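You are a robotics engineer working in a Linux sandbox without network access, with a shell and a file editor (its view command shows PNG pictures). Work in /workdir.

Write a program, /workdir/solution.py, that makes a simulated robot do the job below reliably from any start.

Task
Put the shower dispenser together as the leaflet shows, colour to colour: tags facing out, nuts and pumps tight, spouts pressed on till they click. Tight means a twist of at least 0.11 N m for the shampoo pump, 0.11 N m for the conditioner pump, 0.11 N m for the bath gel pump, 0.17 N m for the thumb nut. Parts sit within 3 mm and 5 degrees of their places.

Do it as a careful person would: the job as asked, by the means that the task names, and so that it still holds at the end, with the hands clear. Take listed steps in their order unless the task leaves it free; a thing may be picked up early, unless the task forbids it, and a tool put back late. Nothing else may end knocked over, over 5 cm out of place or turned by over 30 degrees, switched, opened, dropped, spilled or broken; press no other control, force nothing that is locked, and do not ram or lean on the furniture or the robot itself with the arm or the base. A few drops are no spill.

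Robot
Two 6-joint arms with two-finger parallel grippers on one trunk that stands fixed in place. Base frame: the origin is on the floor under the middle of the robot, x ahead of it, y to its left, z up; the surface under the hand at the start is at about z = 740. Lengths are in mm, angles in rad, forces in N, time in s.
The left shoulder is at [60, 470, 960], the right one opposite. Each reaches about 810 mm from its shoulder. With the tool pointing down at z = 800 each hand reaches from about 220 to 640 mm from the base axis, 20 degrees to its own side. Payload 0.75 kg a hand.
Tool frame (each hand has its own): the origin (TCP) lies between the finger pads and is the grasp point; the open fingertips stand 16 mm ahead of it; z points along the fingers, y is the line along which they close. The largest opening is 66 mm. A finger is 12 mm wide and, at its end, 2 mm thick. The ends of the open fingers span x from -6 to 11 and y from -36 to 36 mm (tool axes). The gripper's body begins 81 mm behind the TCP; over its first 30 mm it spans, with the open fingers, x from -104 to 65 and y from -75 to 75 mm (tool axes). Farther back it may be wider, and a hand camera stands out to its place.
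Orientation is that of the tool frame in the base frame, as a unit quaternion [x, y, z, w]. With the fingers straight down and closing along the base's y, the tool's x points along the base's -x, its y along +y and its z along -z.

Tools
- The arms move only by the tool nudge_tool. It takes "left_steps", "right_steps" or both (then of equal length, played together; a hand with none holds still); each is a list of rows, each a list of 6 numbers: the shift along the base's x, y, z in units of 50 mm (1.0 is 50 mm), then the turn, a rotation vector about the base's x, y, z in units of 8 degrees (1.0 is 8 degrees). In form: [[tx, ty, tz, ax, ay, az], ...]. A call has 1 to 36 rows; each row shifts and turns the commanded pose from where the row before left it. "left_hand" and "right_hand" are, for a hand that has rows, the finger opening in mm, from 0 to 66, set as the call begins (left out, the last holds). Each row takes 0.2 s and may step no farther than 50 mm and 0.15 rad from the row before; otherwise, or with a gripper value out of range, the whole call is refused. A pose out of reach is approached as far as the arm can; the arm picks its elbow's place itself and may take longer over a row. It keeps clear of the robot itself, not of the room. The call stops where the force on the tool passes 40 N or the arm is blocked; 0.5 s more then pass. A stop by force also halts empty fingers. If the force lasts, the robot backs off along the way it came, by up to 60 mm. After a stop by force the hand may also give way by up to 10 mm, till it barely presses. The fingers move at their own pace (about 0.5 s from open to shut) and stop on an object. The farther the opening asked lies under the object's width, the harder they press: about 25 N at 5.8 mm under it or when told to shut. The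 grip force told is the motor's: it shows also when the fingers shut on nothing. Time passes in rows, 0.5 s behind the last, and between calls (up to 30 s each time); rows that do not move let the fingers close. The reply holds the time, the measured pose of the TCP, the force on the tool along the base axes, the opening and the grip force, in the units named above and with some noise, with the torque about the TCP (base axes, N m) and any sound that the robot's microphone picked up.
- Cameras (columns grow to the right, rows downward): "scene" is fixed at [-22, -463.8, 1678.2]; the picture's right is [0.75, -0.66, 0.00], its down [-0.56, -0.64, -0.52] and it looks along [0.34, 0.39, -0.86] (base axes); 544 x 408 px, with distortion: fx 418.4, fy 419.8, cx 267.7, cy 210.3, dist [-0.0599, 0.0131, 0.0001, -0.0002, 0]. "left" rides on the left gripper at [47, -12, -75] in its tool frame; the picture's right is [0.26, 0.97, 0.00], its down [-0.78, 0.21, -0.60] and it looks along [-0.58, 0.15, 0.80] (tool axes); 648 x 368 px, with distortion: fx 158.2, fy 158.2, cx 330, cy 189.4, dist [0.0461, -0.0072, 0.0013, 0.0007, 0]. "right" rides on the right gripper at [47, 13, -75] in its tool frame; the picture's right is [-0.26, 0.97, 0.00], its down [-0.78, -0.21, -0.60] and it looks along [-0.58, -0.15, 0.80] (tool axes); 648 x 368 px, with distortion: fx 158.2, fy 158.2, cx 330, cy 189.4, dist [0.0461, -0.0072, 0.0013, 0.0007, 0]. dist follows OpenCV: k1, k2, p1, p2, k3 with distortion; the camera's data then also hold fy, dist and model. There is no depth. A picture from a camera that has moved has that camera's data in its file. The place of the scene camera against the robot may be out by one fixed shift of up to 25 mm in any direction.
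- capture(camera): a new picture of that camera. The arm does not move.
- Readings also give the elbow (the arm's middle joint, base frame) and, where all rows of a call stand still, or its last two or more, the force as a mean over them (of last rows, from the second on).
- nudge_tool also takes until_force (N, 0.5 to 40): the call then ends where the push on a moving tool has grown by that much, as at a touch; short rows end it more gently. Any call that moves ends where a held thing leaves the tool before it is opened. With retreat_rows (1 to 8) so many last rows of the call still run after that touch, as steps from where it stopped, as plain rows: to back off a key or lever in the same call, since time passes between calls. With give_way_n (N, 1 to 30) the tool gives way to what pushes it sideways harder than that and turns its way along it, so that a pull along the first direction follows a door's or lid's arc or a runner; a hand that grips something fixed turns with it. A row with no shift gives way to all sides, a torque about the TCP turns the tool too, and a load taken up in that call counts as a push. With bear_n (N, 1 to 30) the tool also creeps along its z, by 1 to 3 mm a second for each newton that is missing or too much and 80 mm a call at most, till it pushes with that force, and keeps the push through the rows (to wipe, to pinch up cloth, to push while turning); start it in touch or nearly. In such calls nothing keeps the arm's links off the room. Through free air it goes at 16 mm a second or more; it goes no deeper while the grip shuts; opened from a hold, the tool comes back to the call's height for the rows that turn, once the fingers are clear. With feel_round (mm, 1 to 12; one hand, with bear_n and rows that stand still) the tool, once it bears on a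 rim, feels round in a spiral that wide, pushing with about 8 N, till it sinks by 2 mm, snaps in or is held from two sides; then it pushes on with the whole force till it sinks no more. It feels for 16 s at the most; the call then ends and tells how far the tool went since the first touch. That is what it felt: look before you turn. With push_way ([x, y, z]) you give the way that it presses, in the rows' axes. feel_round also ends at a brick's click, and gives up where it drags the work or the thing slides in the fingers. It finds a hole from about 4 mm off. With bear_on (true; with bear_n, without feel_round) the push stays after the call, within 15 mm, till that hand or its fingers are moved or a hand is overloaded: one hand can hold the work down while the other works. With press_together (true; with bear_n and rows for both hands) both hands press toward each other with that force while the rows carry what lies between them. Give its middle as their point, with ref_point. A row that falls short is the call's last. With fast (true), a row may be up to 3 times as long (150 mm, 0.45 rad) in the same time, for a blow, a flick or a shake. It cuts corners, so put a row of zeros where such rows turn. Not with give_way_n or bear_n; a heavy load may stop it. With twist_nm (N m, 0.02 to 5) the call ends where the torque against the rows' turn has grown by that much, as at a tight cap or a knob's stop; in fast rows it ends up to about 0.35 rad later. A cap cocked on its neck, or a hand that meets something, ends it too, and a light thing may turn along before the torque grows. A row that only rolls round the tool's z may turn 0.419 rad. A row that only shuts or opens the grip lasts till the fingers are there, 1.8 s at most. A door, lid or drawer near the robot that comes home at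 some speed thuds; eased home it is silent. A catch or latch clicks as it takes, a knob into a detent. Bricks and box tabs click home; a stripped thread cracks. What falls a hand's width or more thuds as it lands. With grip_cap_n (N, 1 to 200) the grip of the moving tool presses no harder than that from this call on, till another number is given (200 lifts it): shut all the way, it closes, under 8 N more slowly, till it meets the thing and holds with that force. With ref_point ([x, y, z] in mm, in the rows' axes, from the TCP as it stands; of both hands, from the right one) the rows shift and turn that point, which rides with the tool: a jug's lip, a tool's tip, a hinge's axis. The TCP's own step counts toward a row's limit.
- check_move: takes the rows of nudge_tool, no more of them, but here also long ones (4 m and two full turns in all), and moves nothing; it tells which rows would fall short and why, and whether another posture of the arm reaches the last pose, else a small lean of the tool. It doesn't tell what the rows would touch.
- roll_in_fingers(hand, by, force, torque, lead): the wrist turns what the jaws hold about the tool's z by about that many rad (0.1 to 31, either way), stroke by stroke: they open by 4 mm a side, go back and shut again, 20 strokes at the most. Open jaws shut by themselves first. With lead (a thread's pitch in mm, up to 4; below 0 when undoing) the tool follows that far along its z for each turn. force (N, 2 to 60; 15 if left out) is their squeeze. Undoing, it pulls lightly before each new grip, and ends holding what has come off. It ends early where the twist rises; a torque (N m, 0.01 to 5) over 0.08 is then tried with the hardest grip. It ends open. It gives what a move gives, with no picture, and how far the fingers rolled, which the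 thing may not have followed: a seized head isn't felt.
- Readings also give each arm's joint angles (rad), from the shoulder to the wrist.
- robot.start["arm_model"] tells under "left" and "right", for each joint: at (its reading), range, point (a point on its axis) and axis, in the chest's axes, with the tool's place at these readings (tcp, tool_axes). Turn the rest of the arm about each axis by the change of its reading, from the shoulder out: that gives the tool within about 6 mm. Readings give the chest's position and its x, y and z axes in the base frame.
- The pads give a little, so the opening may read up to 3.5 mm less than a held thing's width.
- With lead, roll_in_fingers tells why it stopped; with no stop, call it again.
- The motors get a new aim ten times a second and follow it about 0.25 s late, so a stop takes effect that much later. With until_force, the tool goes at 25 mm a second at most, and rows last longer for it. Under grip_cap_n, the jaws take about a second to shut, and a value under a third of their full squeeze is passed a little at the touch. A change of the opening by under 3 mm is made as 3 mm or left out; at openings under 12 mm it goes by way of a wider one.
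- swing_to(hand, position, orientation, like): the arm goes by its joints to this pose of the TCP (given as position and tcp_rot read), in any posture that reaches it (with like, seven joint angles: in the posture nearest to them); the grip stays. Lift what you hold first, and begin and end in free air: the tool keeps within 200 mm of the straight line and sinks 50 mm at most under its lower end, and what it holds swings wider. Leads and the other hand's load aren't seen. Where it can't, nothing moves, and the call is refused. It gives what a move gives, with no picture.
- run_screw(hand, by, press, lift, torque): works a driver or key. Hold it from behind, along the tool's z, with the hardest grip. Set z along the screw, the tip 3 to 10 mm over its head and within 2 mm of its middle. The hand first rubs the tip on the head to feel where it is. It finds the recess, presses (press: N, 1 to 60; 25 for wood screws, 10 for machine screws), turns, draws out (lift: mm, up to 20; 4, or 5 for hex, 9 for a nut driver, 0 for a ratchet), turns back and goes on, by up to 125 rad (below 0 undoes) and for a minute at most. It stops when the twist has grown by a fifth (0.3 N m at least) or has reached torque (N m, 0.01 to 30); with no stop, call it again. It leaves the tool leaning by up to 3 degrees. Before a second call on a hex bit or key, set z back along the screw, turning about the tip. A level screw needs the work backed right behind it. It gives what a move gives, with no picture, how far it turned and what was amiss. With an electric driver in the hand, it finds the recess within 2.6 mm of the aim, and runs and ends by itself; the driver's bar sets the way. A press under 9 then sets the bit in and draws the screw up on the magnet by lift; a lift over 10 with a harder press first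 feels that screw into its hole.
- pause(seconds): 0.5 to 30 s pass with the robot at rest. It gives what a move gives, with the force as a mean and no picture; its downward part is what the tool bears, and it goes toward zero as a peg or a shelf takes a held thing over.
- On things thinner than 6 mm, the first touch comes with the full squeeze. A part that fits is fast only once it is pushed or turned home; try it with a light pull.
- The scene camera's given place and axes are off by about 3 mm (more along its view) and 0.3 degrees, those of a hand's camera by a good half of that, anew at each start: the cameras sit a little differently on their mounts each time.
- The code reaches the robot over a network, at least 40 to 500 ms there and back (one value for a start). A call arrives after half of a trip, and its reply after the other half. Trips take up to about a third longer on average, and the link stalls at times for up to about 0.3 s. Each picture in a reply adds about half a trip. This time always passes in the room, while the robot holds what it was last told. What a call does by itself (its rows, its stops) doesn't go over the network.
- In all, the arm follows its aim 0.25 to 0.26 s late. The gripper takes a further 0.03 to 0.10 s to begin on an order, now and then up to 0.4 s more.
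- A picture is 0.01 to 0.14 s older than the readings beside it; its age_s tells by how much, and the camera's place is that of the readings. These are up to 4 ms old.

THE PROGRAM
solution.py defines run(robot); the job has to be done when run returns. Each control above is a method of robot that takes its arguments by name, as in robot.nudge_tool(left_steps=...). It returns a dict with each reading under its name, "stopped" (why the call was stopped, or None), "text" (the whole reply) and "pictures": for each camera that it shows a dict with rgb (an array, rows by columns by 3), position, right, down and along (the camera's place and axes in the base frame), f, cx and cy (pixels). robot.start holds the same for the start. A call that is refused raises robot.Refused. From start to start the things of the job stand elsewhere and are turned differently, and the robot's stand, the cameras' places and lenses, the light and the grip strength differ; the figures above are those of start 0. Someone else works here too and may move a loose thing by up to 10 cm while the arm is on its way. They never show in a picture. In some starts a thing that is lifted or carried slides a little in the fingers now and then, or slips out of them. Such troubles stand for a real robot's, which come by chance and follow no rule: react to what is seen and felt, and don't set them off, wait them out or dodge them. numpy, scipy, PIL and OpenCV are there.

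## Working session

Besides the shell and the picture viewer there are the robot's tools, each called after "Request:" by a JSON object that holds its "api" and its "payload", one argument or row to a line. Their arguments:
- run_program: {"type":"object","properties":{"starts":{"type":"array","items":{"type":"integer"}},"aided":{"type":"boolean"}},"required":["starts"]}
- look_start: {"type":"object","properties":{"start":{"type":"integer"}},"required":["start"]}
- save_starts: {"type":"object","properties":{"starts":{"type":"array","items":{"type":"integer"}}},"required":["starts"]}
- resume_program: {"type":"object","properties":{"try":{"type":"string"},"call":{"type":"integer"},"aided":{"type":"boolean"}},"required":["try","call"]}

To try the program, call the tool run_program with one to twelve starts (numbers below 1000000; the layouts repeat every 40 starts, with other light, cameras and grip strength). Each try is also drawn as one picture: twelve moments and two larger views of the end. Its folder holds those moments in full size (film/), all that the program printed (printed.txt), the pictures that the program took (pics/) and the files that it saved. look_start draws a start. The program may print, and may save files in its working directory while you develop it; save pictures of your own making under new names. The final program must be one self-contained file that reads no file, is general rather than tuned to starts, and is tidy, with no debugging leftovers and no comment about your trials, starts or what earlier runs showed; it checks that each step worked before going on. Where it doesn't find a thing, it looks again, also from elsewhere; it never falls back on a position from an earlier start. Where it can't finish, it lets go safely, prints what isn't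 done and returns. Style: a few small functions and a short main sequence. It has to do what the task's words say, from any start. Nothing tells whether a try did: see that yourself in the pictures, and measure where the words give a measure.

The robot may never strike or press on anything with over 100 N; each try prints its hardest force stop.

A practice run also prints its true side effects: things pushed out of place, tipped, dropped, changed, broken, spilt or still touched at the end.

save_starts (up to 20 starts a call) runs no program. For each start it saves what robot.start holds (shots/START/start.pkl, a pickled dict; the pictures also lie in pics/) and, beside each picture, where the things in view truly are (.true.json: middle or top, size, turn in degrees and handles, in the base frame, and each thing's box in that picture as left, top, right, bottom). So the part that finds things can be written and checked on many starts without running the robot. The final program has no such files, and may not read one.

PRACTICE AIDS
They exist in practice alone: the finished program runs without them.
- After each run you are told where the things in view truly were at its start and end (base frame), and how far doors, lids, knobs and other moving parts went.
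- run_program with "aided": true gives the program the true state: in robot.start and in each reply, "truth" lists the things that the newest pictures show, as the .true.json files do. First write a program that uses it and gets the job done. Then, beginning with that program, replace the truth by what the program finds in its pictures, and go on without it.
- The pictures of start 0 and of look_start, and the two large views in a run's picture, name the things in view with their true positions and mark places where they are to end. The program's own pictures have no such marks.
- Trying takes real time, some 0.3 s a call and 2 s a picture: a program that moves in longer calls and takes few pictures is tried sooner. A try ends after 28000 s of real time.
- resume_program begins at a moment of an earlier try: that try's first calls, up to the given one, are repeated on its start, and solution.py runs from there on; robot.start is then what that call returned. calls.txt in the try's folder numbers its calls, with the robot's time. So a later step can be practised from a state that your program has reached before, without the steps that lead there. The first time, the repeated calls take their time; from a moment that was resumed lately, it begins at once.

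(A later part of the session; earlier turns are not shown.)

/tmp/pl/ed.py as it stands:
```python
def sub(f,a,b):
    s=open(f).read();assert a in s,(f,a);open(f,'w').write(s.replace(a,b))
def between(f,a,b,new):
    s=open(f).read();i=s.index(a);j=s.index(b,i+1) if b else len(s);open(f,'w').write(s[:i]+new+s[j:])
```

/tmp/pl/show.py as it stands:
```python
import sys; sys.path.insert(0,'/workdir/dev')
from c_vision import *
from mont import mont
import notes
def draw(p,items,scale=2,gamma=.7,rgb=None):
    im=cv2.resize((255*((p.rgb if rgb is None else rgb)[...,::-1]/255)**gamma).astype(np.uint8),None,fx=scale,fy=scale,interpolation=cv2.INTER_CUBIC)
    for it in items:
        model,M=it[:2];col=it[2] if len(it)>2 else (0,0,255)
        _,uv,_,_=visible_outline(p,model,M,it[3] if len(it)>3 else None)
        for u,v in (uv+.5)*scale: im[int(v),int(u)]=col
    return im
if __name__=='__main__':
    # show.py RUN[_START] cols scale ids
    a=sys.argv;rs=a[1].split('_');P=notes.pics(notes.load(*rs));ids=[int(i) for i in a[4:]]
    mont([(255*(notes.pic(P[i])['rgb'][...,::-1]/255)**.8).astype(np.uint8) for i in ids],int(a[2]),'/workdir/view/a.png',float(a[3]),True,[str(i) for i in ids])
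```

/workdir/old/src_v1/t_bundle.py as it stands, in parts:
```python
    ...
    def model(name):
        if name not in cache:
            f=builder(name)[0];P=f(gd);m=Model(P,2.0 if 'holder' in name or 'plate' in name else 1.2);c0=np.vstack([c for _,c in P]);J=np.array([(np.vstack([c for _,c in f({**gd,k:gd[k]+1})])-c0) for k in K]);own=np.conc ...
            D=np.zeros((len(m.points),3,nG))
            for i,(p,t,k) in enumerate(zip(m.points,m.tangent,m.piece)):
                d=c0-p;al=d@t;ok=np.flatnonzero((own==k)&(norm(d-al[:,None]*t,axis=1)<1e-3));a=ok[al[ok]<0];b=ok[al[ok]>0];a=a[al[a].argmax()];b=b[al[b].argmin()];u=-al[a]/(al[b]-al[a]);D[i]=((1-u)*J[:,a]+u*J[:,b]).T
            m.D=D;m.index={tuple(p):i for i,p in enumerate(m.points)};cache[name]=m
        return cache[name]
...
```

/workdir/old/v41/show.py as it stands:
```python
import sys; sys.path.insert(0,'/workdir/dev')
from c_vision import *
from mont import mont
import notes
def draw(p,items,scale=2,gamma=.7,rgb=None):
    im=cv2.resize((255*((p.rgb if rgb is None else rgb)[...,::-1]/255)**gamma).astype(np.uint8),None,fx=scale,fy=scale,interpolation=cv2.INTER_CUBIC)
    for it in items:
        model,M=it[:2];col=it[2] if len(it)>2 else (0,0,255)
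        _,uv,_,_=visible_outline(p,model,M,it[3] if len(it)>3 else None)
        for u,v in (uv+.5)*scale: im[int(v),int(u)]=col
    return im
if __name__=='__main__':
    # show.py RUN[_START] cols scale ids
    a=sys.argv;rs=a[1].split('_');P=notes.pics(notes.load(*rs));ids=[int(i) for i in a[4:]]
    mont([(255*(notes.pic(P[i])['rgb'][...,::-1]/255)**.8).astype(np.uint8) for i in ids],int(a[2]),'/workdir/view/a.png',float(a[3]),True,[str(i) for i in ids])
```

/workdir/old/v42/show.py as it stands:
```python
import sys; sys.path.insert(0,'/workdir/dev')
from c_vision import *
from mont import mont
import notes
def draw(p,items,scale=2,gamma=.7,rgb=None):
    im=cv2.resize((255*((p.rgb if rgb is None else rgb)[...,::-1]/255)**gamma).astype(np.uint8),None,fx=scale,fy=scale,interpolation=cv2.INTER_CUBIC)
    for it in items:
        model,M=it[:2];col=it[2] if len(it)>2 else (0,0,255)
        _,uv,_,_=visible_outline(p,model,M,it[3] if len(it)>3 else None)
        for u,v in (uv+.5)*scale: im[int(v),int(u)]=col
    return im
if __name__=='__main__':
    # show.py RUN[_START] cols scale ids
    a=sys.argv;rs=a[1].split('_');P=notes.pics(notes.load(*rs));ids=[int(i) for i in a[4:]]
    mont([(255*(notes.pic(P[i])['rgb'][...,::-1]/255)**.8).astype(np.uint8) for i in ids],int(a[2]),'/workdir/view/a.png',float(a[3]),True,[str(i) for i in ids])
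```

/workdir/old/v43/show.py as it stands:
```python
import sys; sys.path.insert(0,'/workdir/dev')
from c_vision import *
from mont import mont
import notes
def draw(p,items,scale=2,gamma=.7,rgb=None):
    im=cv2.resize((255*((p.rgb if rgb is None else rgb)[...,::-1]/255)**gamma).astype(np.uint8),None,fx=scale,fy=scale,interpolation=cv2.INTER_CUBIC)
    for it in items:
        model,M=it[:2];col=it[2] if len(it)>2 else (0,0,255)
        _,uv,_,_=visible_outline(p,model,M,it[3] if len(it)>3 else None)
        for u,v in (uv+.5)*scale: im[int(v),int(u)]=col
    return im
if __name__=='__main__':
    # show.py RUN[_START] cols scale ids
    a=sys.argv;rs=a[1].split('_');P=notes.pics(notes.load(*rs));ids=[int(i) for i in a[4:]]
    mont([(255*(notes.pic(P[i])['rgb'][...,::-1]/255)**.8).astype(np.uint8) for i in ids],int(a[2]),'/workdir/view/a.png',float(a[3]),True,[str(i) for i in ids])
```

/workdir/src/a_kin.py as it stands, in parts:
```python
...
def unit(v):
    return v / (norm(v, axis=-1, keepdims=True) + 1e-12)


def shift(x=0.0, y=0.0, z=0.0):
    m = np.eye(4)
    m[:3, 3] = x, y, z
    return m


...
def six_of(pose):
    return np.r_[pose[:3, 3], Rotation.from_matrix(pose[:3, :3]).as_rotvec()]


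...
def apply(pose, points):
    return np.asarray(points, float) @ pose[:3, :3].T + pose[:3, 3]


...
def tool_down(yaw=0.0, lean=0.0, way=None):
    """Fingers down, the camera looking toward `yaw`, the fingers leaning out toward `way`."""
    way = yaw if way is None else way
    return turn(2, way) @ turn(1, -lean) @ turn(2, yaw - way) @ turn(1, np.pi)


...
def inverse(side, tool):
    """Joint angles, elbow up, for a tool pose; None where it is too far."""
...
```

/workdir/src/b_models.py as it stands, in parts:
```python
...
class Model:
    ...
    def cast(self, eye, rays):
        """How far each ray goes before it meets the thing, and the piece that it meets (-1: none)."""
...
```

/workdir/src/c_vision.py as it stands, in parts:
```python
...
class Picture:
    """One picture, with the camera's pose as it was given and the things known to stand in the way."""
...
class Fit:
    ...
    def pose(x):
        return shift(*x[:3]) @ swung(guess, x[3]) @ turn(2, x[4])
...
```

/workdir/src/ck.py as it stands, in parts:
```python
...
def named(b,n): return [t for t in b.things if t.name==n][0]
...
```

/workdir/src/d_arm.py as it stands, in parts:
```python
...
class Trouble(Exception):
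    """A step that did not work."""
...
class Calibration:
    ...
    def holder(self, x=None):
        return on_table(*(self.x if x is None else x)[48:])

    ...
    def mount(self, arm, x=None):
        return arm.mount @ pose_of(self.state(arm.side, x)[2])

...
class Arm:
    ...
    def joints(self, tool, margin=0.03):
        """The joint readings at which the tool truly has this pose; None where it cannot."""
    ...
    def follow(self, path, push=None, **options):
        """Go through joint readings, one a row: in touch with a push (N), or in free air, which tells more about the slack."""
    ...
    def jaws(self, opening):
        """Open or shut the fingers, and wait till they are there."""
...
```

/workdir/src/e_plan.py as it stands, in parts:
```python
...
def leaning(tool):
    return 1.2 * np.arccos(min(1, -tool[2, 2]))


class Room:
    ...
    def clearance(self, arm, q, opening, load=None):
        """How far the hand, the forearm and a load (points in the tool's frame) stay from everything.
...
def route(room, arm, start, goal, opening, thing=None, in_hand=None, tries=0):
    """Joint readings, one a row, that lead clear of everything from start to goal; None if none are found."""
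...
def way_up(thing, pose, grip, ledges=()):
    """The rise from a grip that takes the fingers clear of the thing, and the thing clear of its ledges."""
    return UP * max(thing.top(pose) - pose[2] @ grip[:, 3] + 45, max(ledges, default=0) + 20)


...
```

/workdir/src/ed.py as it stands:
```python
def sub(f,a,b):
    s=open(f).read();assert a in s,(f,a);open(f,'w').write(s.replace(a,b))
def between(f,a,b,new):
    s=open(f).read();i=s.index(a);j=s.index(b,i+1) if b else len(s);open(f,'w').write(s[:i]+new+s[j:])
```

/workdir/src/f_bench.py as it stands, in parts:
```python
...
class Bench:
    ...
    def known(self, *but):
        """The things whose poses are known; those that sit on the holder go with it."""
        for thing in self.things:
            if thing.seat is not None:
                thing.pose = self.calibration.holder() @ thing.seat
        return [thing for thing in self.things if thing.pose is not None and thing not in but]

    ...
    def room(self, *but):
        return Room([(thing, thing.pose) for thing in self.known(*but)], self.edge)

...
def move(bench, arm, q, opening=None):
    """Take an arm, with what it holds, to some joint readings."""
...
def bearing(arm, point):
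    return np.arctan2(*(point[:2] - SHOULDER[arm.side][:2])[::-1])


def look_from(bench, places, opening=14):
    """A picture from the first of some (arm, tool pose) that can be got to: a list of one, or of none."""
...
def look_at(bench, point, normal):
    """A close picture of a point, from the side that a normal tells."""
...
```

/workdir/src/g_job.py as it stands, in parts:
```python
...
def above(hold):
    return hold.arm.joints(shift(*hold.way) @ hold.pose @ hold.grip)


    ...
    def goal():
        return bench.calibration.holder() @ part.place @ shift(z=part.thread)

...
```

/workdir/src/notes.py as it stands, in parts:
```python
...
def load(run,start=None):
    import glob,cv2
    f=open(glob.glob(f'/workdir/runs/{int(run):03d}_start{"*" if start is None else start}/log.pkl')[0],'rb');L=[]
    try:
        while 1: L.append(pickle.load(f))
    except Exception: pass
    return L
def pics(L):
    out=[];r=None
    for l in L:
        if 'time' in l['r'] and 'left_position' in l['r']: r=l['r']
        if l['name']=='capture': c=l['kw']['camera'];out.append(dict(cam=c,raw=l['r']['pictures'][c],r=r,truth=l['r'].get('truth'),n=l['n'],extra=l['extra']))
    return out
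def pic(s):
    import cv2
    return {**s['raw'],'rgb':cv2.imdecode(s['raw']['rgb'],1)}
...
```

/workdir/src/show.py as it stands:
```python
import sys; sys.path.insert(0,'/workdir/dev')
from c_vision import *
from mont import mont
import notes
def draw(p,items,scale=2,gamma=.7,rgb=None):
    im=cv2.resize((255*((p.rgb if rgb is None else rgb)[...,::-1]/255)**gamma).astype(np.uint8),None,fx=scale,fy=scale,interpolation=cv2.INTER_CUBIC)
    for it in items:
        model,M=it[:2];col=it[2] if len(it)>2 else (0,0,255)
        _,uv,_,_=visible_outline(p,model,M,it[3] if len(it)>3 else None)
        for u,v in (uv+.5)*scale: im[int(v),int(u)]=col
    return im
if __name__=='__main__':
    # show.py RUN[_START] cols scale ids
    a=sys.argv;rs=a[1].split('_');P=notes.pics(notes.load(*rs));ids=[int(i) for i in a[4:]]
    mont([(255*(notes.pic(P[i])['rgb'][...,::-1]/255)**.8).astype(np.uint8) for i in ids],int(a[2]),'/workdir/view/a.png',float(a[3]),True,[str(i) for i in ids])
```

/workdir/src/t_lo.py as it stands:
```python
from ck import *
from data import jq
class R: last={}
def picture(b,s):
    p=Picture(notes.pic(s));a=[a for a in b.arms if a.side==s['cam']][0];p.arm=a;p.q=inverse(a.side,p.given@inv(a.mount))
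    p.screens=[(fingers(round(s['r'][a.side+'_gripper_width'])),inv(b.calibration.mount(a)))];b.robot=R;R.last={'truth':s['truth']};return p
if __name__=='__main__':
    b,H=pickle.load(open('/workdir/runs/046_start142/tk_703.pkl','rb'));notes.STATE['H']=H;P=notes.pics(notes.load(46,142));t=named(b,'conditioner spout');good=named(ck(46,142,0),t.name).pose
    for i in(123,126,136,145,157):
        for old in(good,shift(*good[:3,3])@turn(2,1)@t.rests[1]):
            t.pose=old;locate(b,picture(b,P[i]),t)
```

```bash
cd /workdir/src; cat > t.py <<'E'
from t_lo import *
b,H=pickle.load(open('/workdir/runs/054_start198/tk_70.pkl','rb'));L=notes.load(54,198);a=b.arms[1];room=b.room()
print({k:v for k,v in L[68]['r'].items() if k not in('truth','text') and 'left' not in k})
print({k:v for k,v in L[70]['r'].items() if k not in('truth','text') and 'left' not in k})
p=Picture(notes.pic(notes.pics(L)[27]));print((p.given@inv(a.mount))[:3,3])
print(np.array(L[70]['kw']['right_steps'][:3])*[50,50,50,8,8,8],np.array(L[68]['kw']['right_steps'][-5:])*[50,50,50,8,8,8])
E
python3 t.py; python3 show.py 54_198 2 1.3 27 28
```

```text
{'stopped': None, 'time': 161.6, 'right_position': [482.2, -4.0, 813.7], 'right_tcp_rot': [0.519, 0.817, 0.249, 0.042], 'right_wrist_force': [0.1, -0.1, 2.3], 'right_moment': [-0.06, 0.12, 0.01], 'right_gripper_width': 65.8, 'right_grasp_force': 0.0, 'right_joint angles': [0.834, 0.829, 0.0, 1.194, 0.003, 0.607, 1.963], 'right_elbow': [235.9, -276.1, 1119.1], "right joints allow a turn about the tool's z of": [1.047, -4.887], 'chest position': [0.1, -0.0, 960.0], 'chest axes': [[1.0, 0.0, 0.0], [0.0, 1.0, 0.0], [0.0, 0.0, 1.0]]}
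{'stopped': 'stopped in row 12 (right hand): the arm was blocked; the commanded pose is now the measured one', 'time': 190.9, 'right_position': [450.8, -2.1, 836.5], 'right_tcp_rot': [0.287, 0.941, 0.173, 0.051], 'right_wrist_force': [13.5, 11.9, -5.7], 'right_moment': [-0.01, -0.19, -0.26], 'right_gripper_width': 20.0, 'right_grasp_force': 3.3, 'right_joint angles': [0.86, 0.803, 0.0, 1.115, 0.061, 0.864, 1.419], 'right_elbow': [227.9, -275.0, 1125.0], "right joints allow a turn about the tool's z of": [1.571, -4.363], 'chest position': [0.3, 0.1, 960.0], 'chest axes': [[1.0, 0.0, -0.0002], [0.0, 1.0, -0.0001], [0.0002, 0.0001, 1.0]], 'stops so far': 1, 'stopped in row 12 (right hand)': 'the arm was blocked; the commanded pose is now the measured one'}
[481.92  -4.39 813.55]
[[ 3.53  6.63 36.45  1.63 -2.26  1.88]
 [-1.12  0.5   3.64 -0.62 -0.46  1.39]
 [-1.14  0.48  3.64 -0.61 -0.46  1.4 ]] [[-16.38  38.36  -4.51   4.28   0.99  -3.73]
 [-14.56  28.24  -3.4    3.3    1.05  -2.69]
 [ -1.93  -2.15 -13.63  -0.51   0.46   0.  ]
 [ -0.02   0.   -35.92   0.     0.     0.  ]
 [  0.     0.     0.     0.     0.     0.  ]]
```

View /workdir/view/a.png

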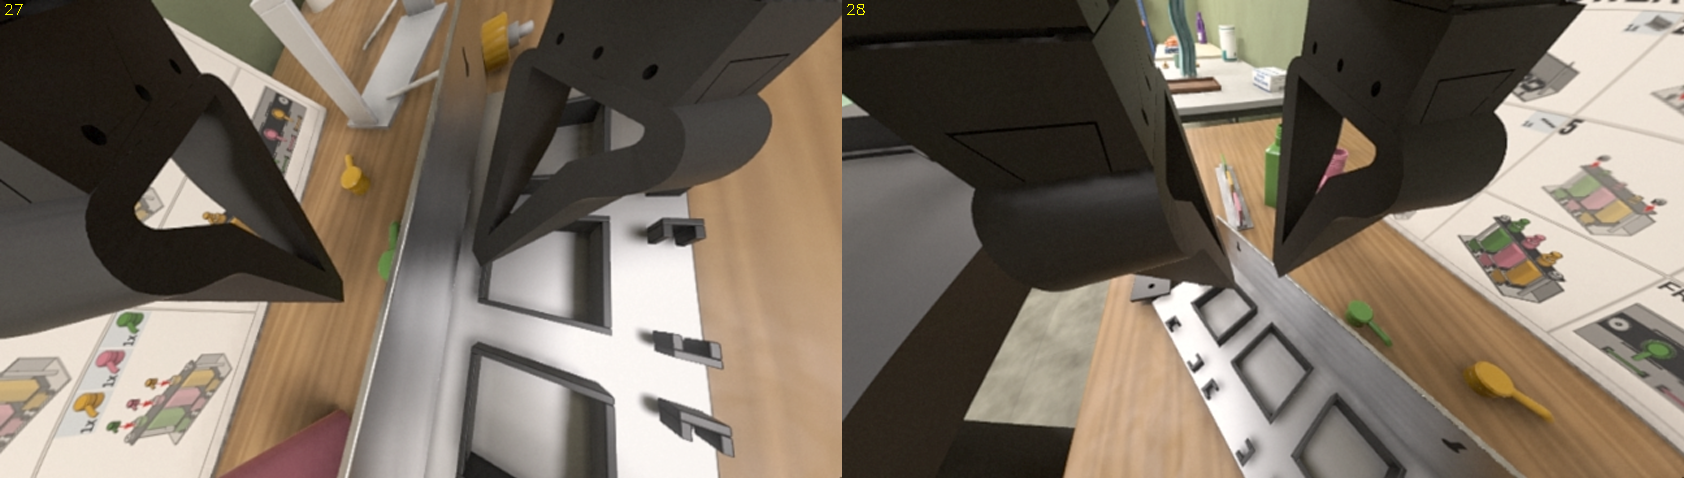

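```bash
cd /workdir/src; cat > e.py <<'E'
from ed import *
between('f_bench.py','def move(','def park','''def move(bench, arm, q, opening=None):
    """Take an arm, with what it holds, to some joint readings. The fingers move on the way if they have room for it."""
    room, wanted = bench.room(), opening if opening and arm.held is None else arm.opening
    widths = sorted({wanted, arm.opening}, key=lambda width: -min(8, room.clearance(arm, arm.q, width)) - 2 * (width == wanted))
    for tries, width in product((0, 2000), widths) if q is not None else ():
        path = route(room, arm, arm.q, q, width, arm.held, arm.in_hand, tries)
        if path:
            arm.parked = False
            arm.follow(path, opening=None if width == arm.opening else width)
            if width != wanted:
                arm.jaws(wanted)
            return
    raise Trouble(f"the {arm.side} arm finds no clear way")


''')
between('f_bench.py','def look_at','@lru_cache(1)','''def look_at(bench, point, normal):
    """A close picture of a point, from the side that a normal tells, with nothing in between."""
    places = [(arm, shift(*point) @ tool_down(yaw * DEG, lean * DEG, bearing(arm, point)) @ shift(0.66 * far, 0, -far))
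              for arm, far, yaw, lean in product(bench.arms, (65, 110, 170), range(0, 360, 20), (0, 15, 30, 45, 60))]
    sights = np.array([apply(tool, arm.mount[:3, 3]) - point for arm, tool in places])
    costs = norm(sights, axis=1) / 40 - 12 * np.minimum(unit(sights) @ normal, 0.65) + sights[:, 0] / 200
    costs += [leaning(tool) + arm.parked + norm(point - SHOULDER[arm.side]) / 100 for arm, tool in places]
    for thing in bench.known():
        depth, _ = thing.model.cast(apply(inv(thing.pose), point), unit(sights) @ thing.pose[:3, :3])
        costs += 8 * (depth > 30) * (depth < norm(sights, axis=1))
    return look_from(bench, [places[k] for k in np.argsort(costs)], 66)


''')
E
python3 e.py; cat > t.py <<'E'
from t_lo import *
import time
for f,name in(('054_start139/tk_818','bath gel spout'),('054_start198/tk_718','bath gel spout'),('053_start125/tk_1615','shampoo spout'),('053_start128/tk_1537','shampoo spout')):
    b,H=pickle.load(open(f'/workdir/runs/{f}.pkl','rb'));a=b.arms[1];t=named(b,name);goal=b.calibration.holder()@t.place;room=b.room()
    tool=shift(*way_up(t,goal,inv(a.in_hand),t.ledges))@goal@inv(a.in_hand);q=a.joints(tool)
    print(f,q,inverse('right',tool),six_of(inv(t.tried[-1].grip)@inv(a.in_hand))/UNITS,above(t.tried[-1]))
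E
python3 t.py
```

```text
054_start139/tk_818 None None [ 1.31 -1.54 -4.   -5.51 -1.52  6.74] [ 1.11  0.87  0.66 -0.61  1.17 -2.14]
054_start198/tk_718 None None [-3.35 -0.14 -2.05 -0.01 11.16  0.1 ] [0.77 0.7  0.82 0.06 1.63 0.06]
053_start125/tk_1615 None None [ 0.94  2.12 -1.27  9.59  4.83 12.47] [ 1.13  0.82  0.75 -0.31  0.95  0.58]
053_start128/tk_1537 None None [  3.13  -0.71  -2.    -1.32 -13.56   2.8 ] [ 1.13  0.76  0.82 -0.24  0.98 -2.74]
```

```bash
cd /workdir; ls; ls src; cat src/cfg.json; cat solution.py; wc -l src/[a-h]_*.py; diff -r old/v54 src 2>/dev/null | grep -v '^Only' | head -300
```

```text
dev
old
pics
runs
shots
solution.py
src
start0
view
__pycache__
a_kin.py
b_models.py
build.py
c_vision.py
cfg.json
ch.py
ck.py
crop.py
d_arm.py
data.py
dev_wrapper.py
dry.py
e.py
e_plan.py
ed.py
exp.py
f_bench.py
fake.py
final.py
g_job.py
gr.py
gr2.py
hook1.py
hook2.py
hook3.py
hook4.py
hook5.py
ins.py
mid.py
mkfound.py
notes.py
nt.sh
ov.py
par.sh
pp.py
py.py
raw.py
replay.py
show.py
slips.py
sm.py
stock.py
sy.py
t.py
t_cm.py
t_dr.py
t_dr2.py
t_edge.py
t_gr.py
t_gr2.py
t_gr3.py
t_gr4.py
t_ink.py
t_ink2.py
t_k.py
t_k2.py
t_lag.py
t_lm.py
t_lo.py
t_nut.py
t_nw.py
t_plan.py
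t_pr.py
t_pu.py
t_rk.py
t_scan.py
t_shape.py
t_sp.py
t_sp2.py
t_sp3.py
t_tag.py
t_tl.py
t_tl2.py
t_tl3.py
t_top.py
t_ts.py
t_ts2.py
t_ts3.py
t_ts4.py
t_tt.py
tk.py
top.py
tp.sh
tpr.sh
tr.py
why.py
{}
import sys; sys.path.insert(0,'/workdir/src')
import notes, traceback
def run(robot):
    import exp
    try: exp.run(notes.Logged(robot))
    except Exception: notes.note(traceback.format_exc())
   141 src/a_kin.py
   292 src/b_models.py
   404 src/c_vision.py
   268 src/d_arm.py
   389 src/e_plan.py
   246 src/f_bench.py
   666 src/g_job.py
  2406 total
diff -r old/v54/c_vision.py src/c_vision.py
193a194,202
> def colour_across(picture, model, pose, screens, reach):
>     """How strong the colour of a part is that many pixels inside its outline, and outside."""
>     _, uv, normal, _ = visible_outline(picture, model, pose, screens)
>     if len(uv) < 20:
>         return np.zeros((2, 1))
>     colours = sample(smoothed(picture)[0], uv[:, None] + normal[:, None] * [[-reach], [reach]])
>     return (likeness(colours, model.material[0]) * colours.sum(-1)).T
> 
> 
diff -r old/v54/f_bench.py src/f_bench.py
50,56c50,61
<     """Take an arm, with what it holds, to some joint readings."""
<     paths = (route(bench.room(), arm, arm.q, q, opening or arm.opening, arm.held, arm.in_hand, tries) for tries in (0, 2000) if q is not None)
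<     path = next(filter(None, paths), None)
<     if path is None:
<         raise Trouble(f"the {arm.side} arm finds no clear way")
<     arm.parked = False
<     arm.follow(path, opening=opening if arm.held is None else None)
---
>     """Take an arm, with what it holds, to some joint readings. The fingers move on the way if they have room for it."""
>     room, wanted = bench.room(), opening if opening and arm.held is None else arm.opening
>     widths = sorted({wanted, arm.opening}, key=lambda width: -min(8, room.clearance(arm, arm.q, width)) - 2 * (width == wanted))
>     for tries, width in product((0, 2000), widths) if q is not None else ():
>         path = route(room, arm, arm.q, q, width, arm.held, arm.in_hand, tries)
>         if path:
>             arm.parked = False
>             arm.follow(path, opening=None if width == arm.opening else width)
>             if width != wanted:
>                 arm.jaws(wanted)
>             return
>     raise Trouble(f"the {arm.side} arm finds no clear way")
93,97c98
<     """A close picture of a point, from the side that a normal tells."""
<     def cost(place):
<         arm, tool = place
<         sight = point - apply(tool, arm.mount[:3, 3])
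<         return norm(sight) / 40 + leaning(tool) + arm.parked + norm(point - SHOULDER[arm.side]) / 100 - 12 * min(-unit(sight) @ normal, 0.65) - sight[0] / 200
---
>     """A close picture of a point, from the side that a normal tells, with nothing in between."""
100c101,107
<     return look_from(bench, sorted(places, key=cost), 66)
---
>     sights = np.array([apply(tool, arm.mount[:3, 3]) - point for arm, tool in places])
>     costs = norm(sights, axis=1) / 40 - 12 * np.minimum(unit(sights) @ normal, 0.65) + sights[:, 0] / 200
>     costs += [leaning(tool) + arm.parked + norm(point - SHOULDER[arm.side]) / 100 for arm, tool in places]
>     for thing in bench.known():
>         depth, _ = thing.model.cast(apply(inv(thing.pose), point), unit(sights) @ thing.pose[:3, :3])
>         costs += 8 * (depth > 30) * (depth < norm(sights, axis=1))
>     return look_from(bench, [places[k] for k in np.argsort(costs)], 66)
diff -r old/v54/g_job.py src/g_job.py
105,109c105
<     side, (_, uv, normal, material) = unit(inv(pose)[:3, 3])[1], visible_outline(picture, tag.model, pose, screens)
<     if abs(side) < 0.3 or len(uv) < 20:
<         return False
<     colours = sample(smoothed(picture)[0], uv[:, None] + normal[:, None] * [[-2.5], [2.5]])
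<     inside, outside = (likeness(colours, material[0]) * colours.sum(-1)).T
---
>     side, (inside, outside) = unit(inv(pose)[:3, 3])[1], colour_across(picture, tag.model, pose, screens, 2.5)
113c109
<     return ends.mean() > 0.7 and printed == (side < 0)
---
>     return abs(side) > 0.3 and ends.mean() > 0.7 and printed == (side < 0)
149a146,160
> def tipped(degrees):
>     return shift(z=7) @ turn(0, degrees * DEG) @ shift(z=-7)
> 
> 
> def tag_lean(bench, tag):
>     """By how many degrees a seated tag leans forward, as far as that can be seen."""
>     for picture in look_at(bench, apply(tag.pose, (0, -10, 33)), UP):
>         check_holder(bench, picture)
>         _, frame, screens = bench.view(picture, tag)
>         steps = {lean: np.subtract(*colour_across(picture, tag.model, frame @ tag.pose @ tipped(lean), screens, 1.2)) for lean in range(-8, 9)}
>         note('lean', tag.name, inv(frame @ tag.pose)[:3, 3], np.array([s.mean() for s in steps.values()]).round(), compare(bench, tag, tag.pose))  # DEV
>         return max(sorted(steps, key=abs), key=lambda lean: steps[lean].mean())
>     return 0
> 
> 
330a342,352
> def adjust(bench, part, change):
>     """Take hold of a seated part again, if a hand can, and move it a little in its own frame."""
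>     for hold in islice(takes(bench.room(part), usual_holds(bench.arms, part), part, part.pose), 1):
>         arm = hold.arm
>         travel(bench, arm, above(hold), hold.width + WIDE)
>         grasp(hold)
>         arm.go(part.pose @ change @ inv(part.pose) @ arm.tool(), 5, 1)
>         arm.jaws(hold.width + NARROW)
>         arm.go(shift(*hold.way) @ arm.tool(), 15)
> 
> 
335,342c357,358
<     holds = takes(bench.room(spout), usual_holds(bench.arms, spout), spout, spout.pose) if abs(angle) > 4.2 * DEG else ()
<     for hold in islice(holds, 1):
<         arm = hold.arm
<         travel(bench, arm, above(hold), hold.width + WIDE)
<         grasp(hold)
<         arm.hold(spout, inv(arm.tool()) @ spout.pose)
<         arm.go(spout.pose @ turn(2, np.clip(-0.65 * angle, -7 * DEG, 3.5 * DEG)) @ inv(arm.in_hand), 5, 1)
<         release(arm)
---
>     if abs(angle) > 4.2 * DEG:
>         adjust(bench, spout, turn(2, np.clip(-0.65 * angle, -7 * DEG, 3.5 * DEG)))
345a362,370
> def right_tag(bench, tag):
>     """Stand a tag upright again if the work has shaken it into leaning in its clip."""
>     for _ in range(3):
>         lean = tag_lean(bench, tag)
>         if abs(lean) < 4:
>             return
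>         adjust(bench, tag, tipped(-4 * np.sign(lean)))
> 
> 
624a650,652
>     for tag in bench.steps[0]:
>         checkpoint(bench, tag)  # DEV
>         persist(bench, right_tag, tag)
```

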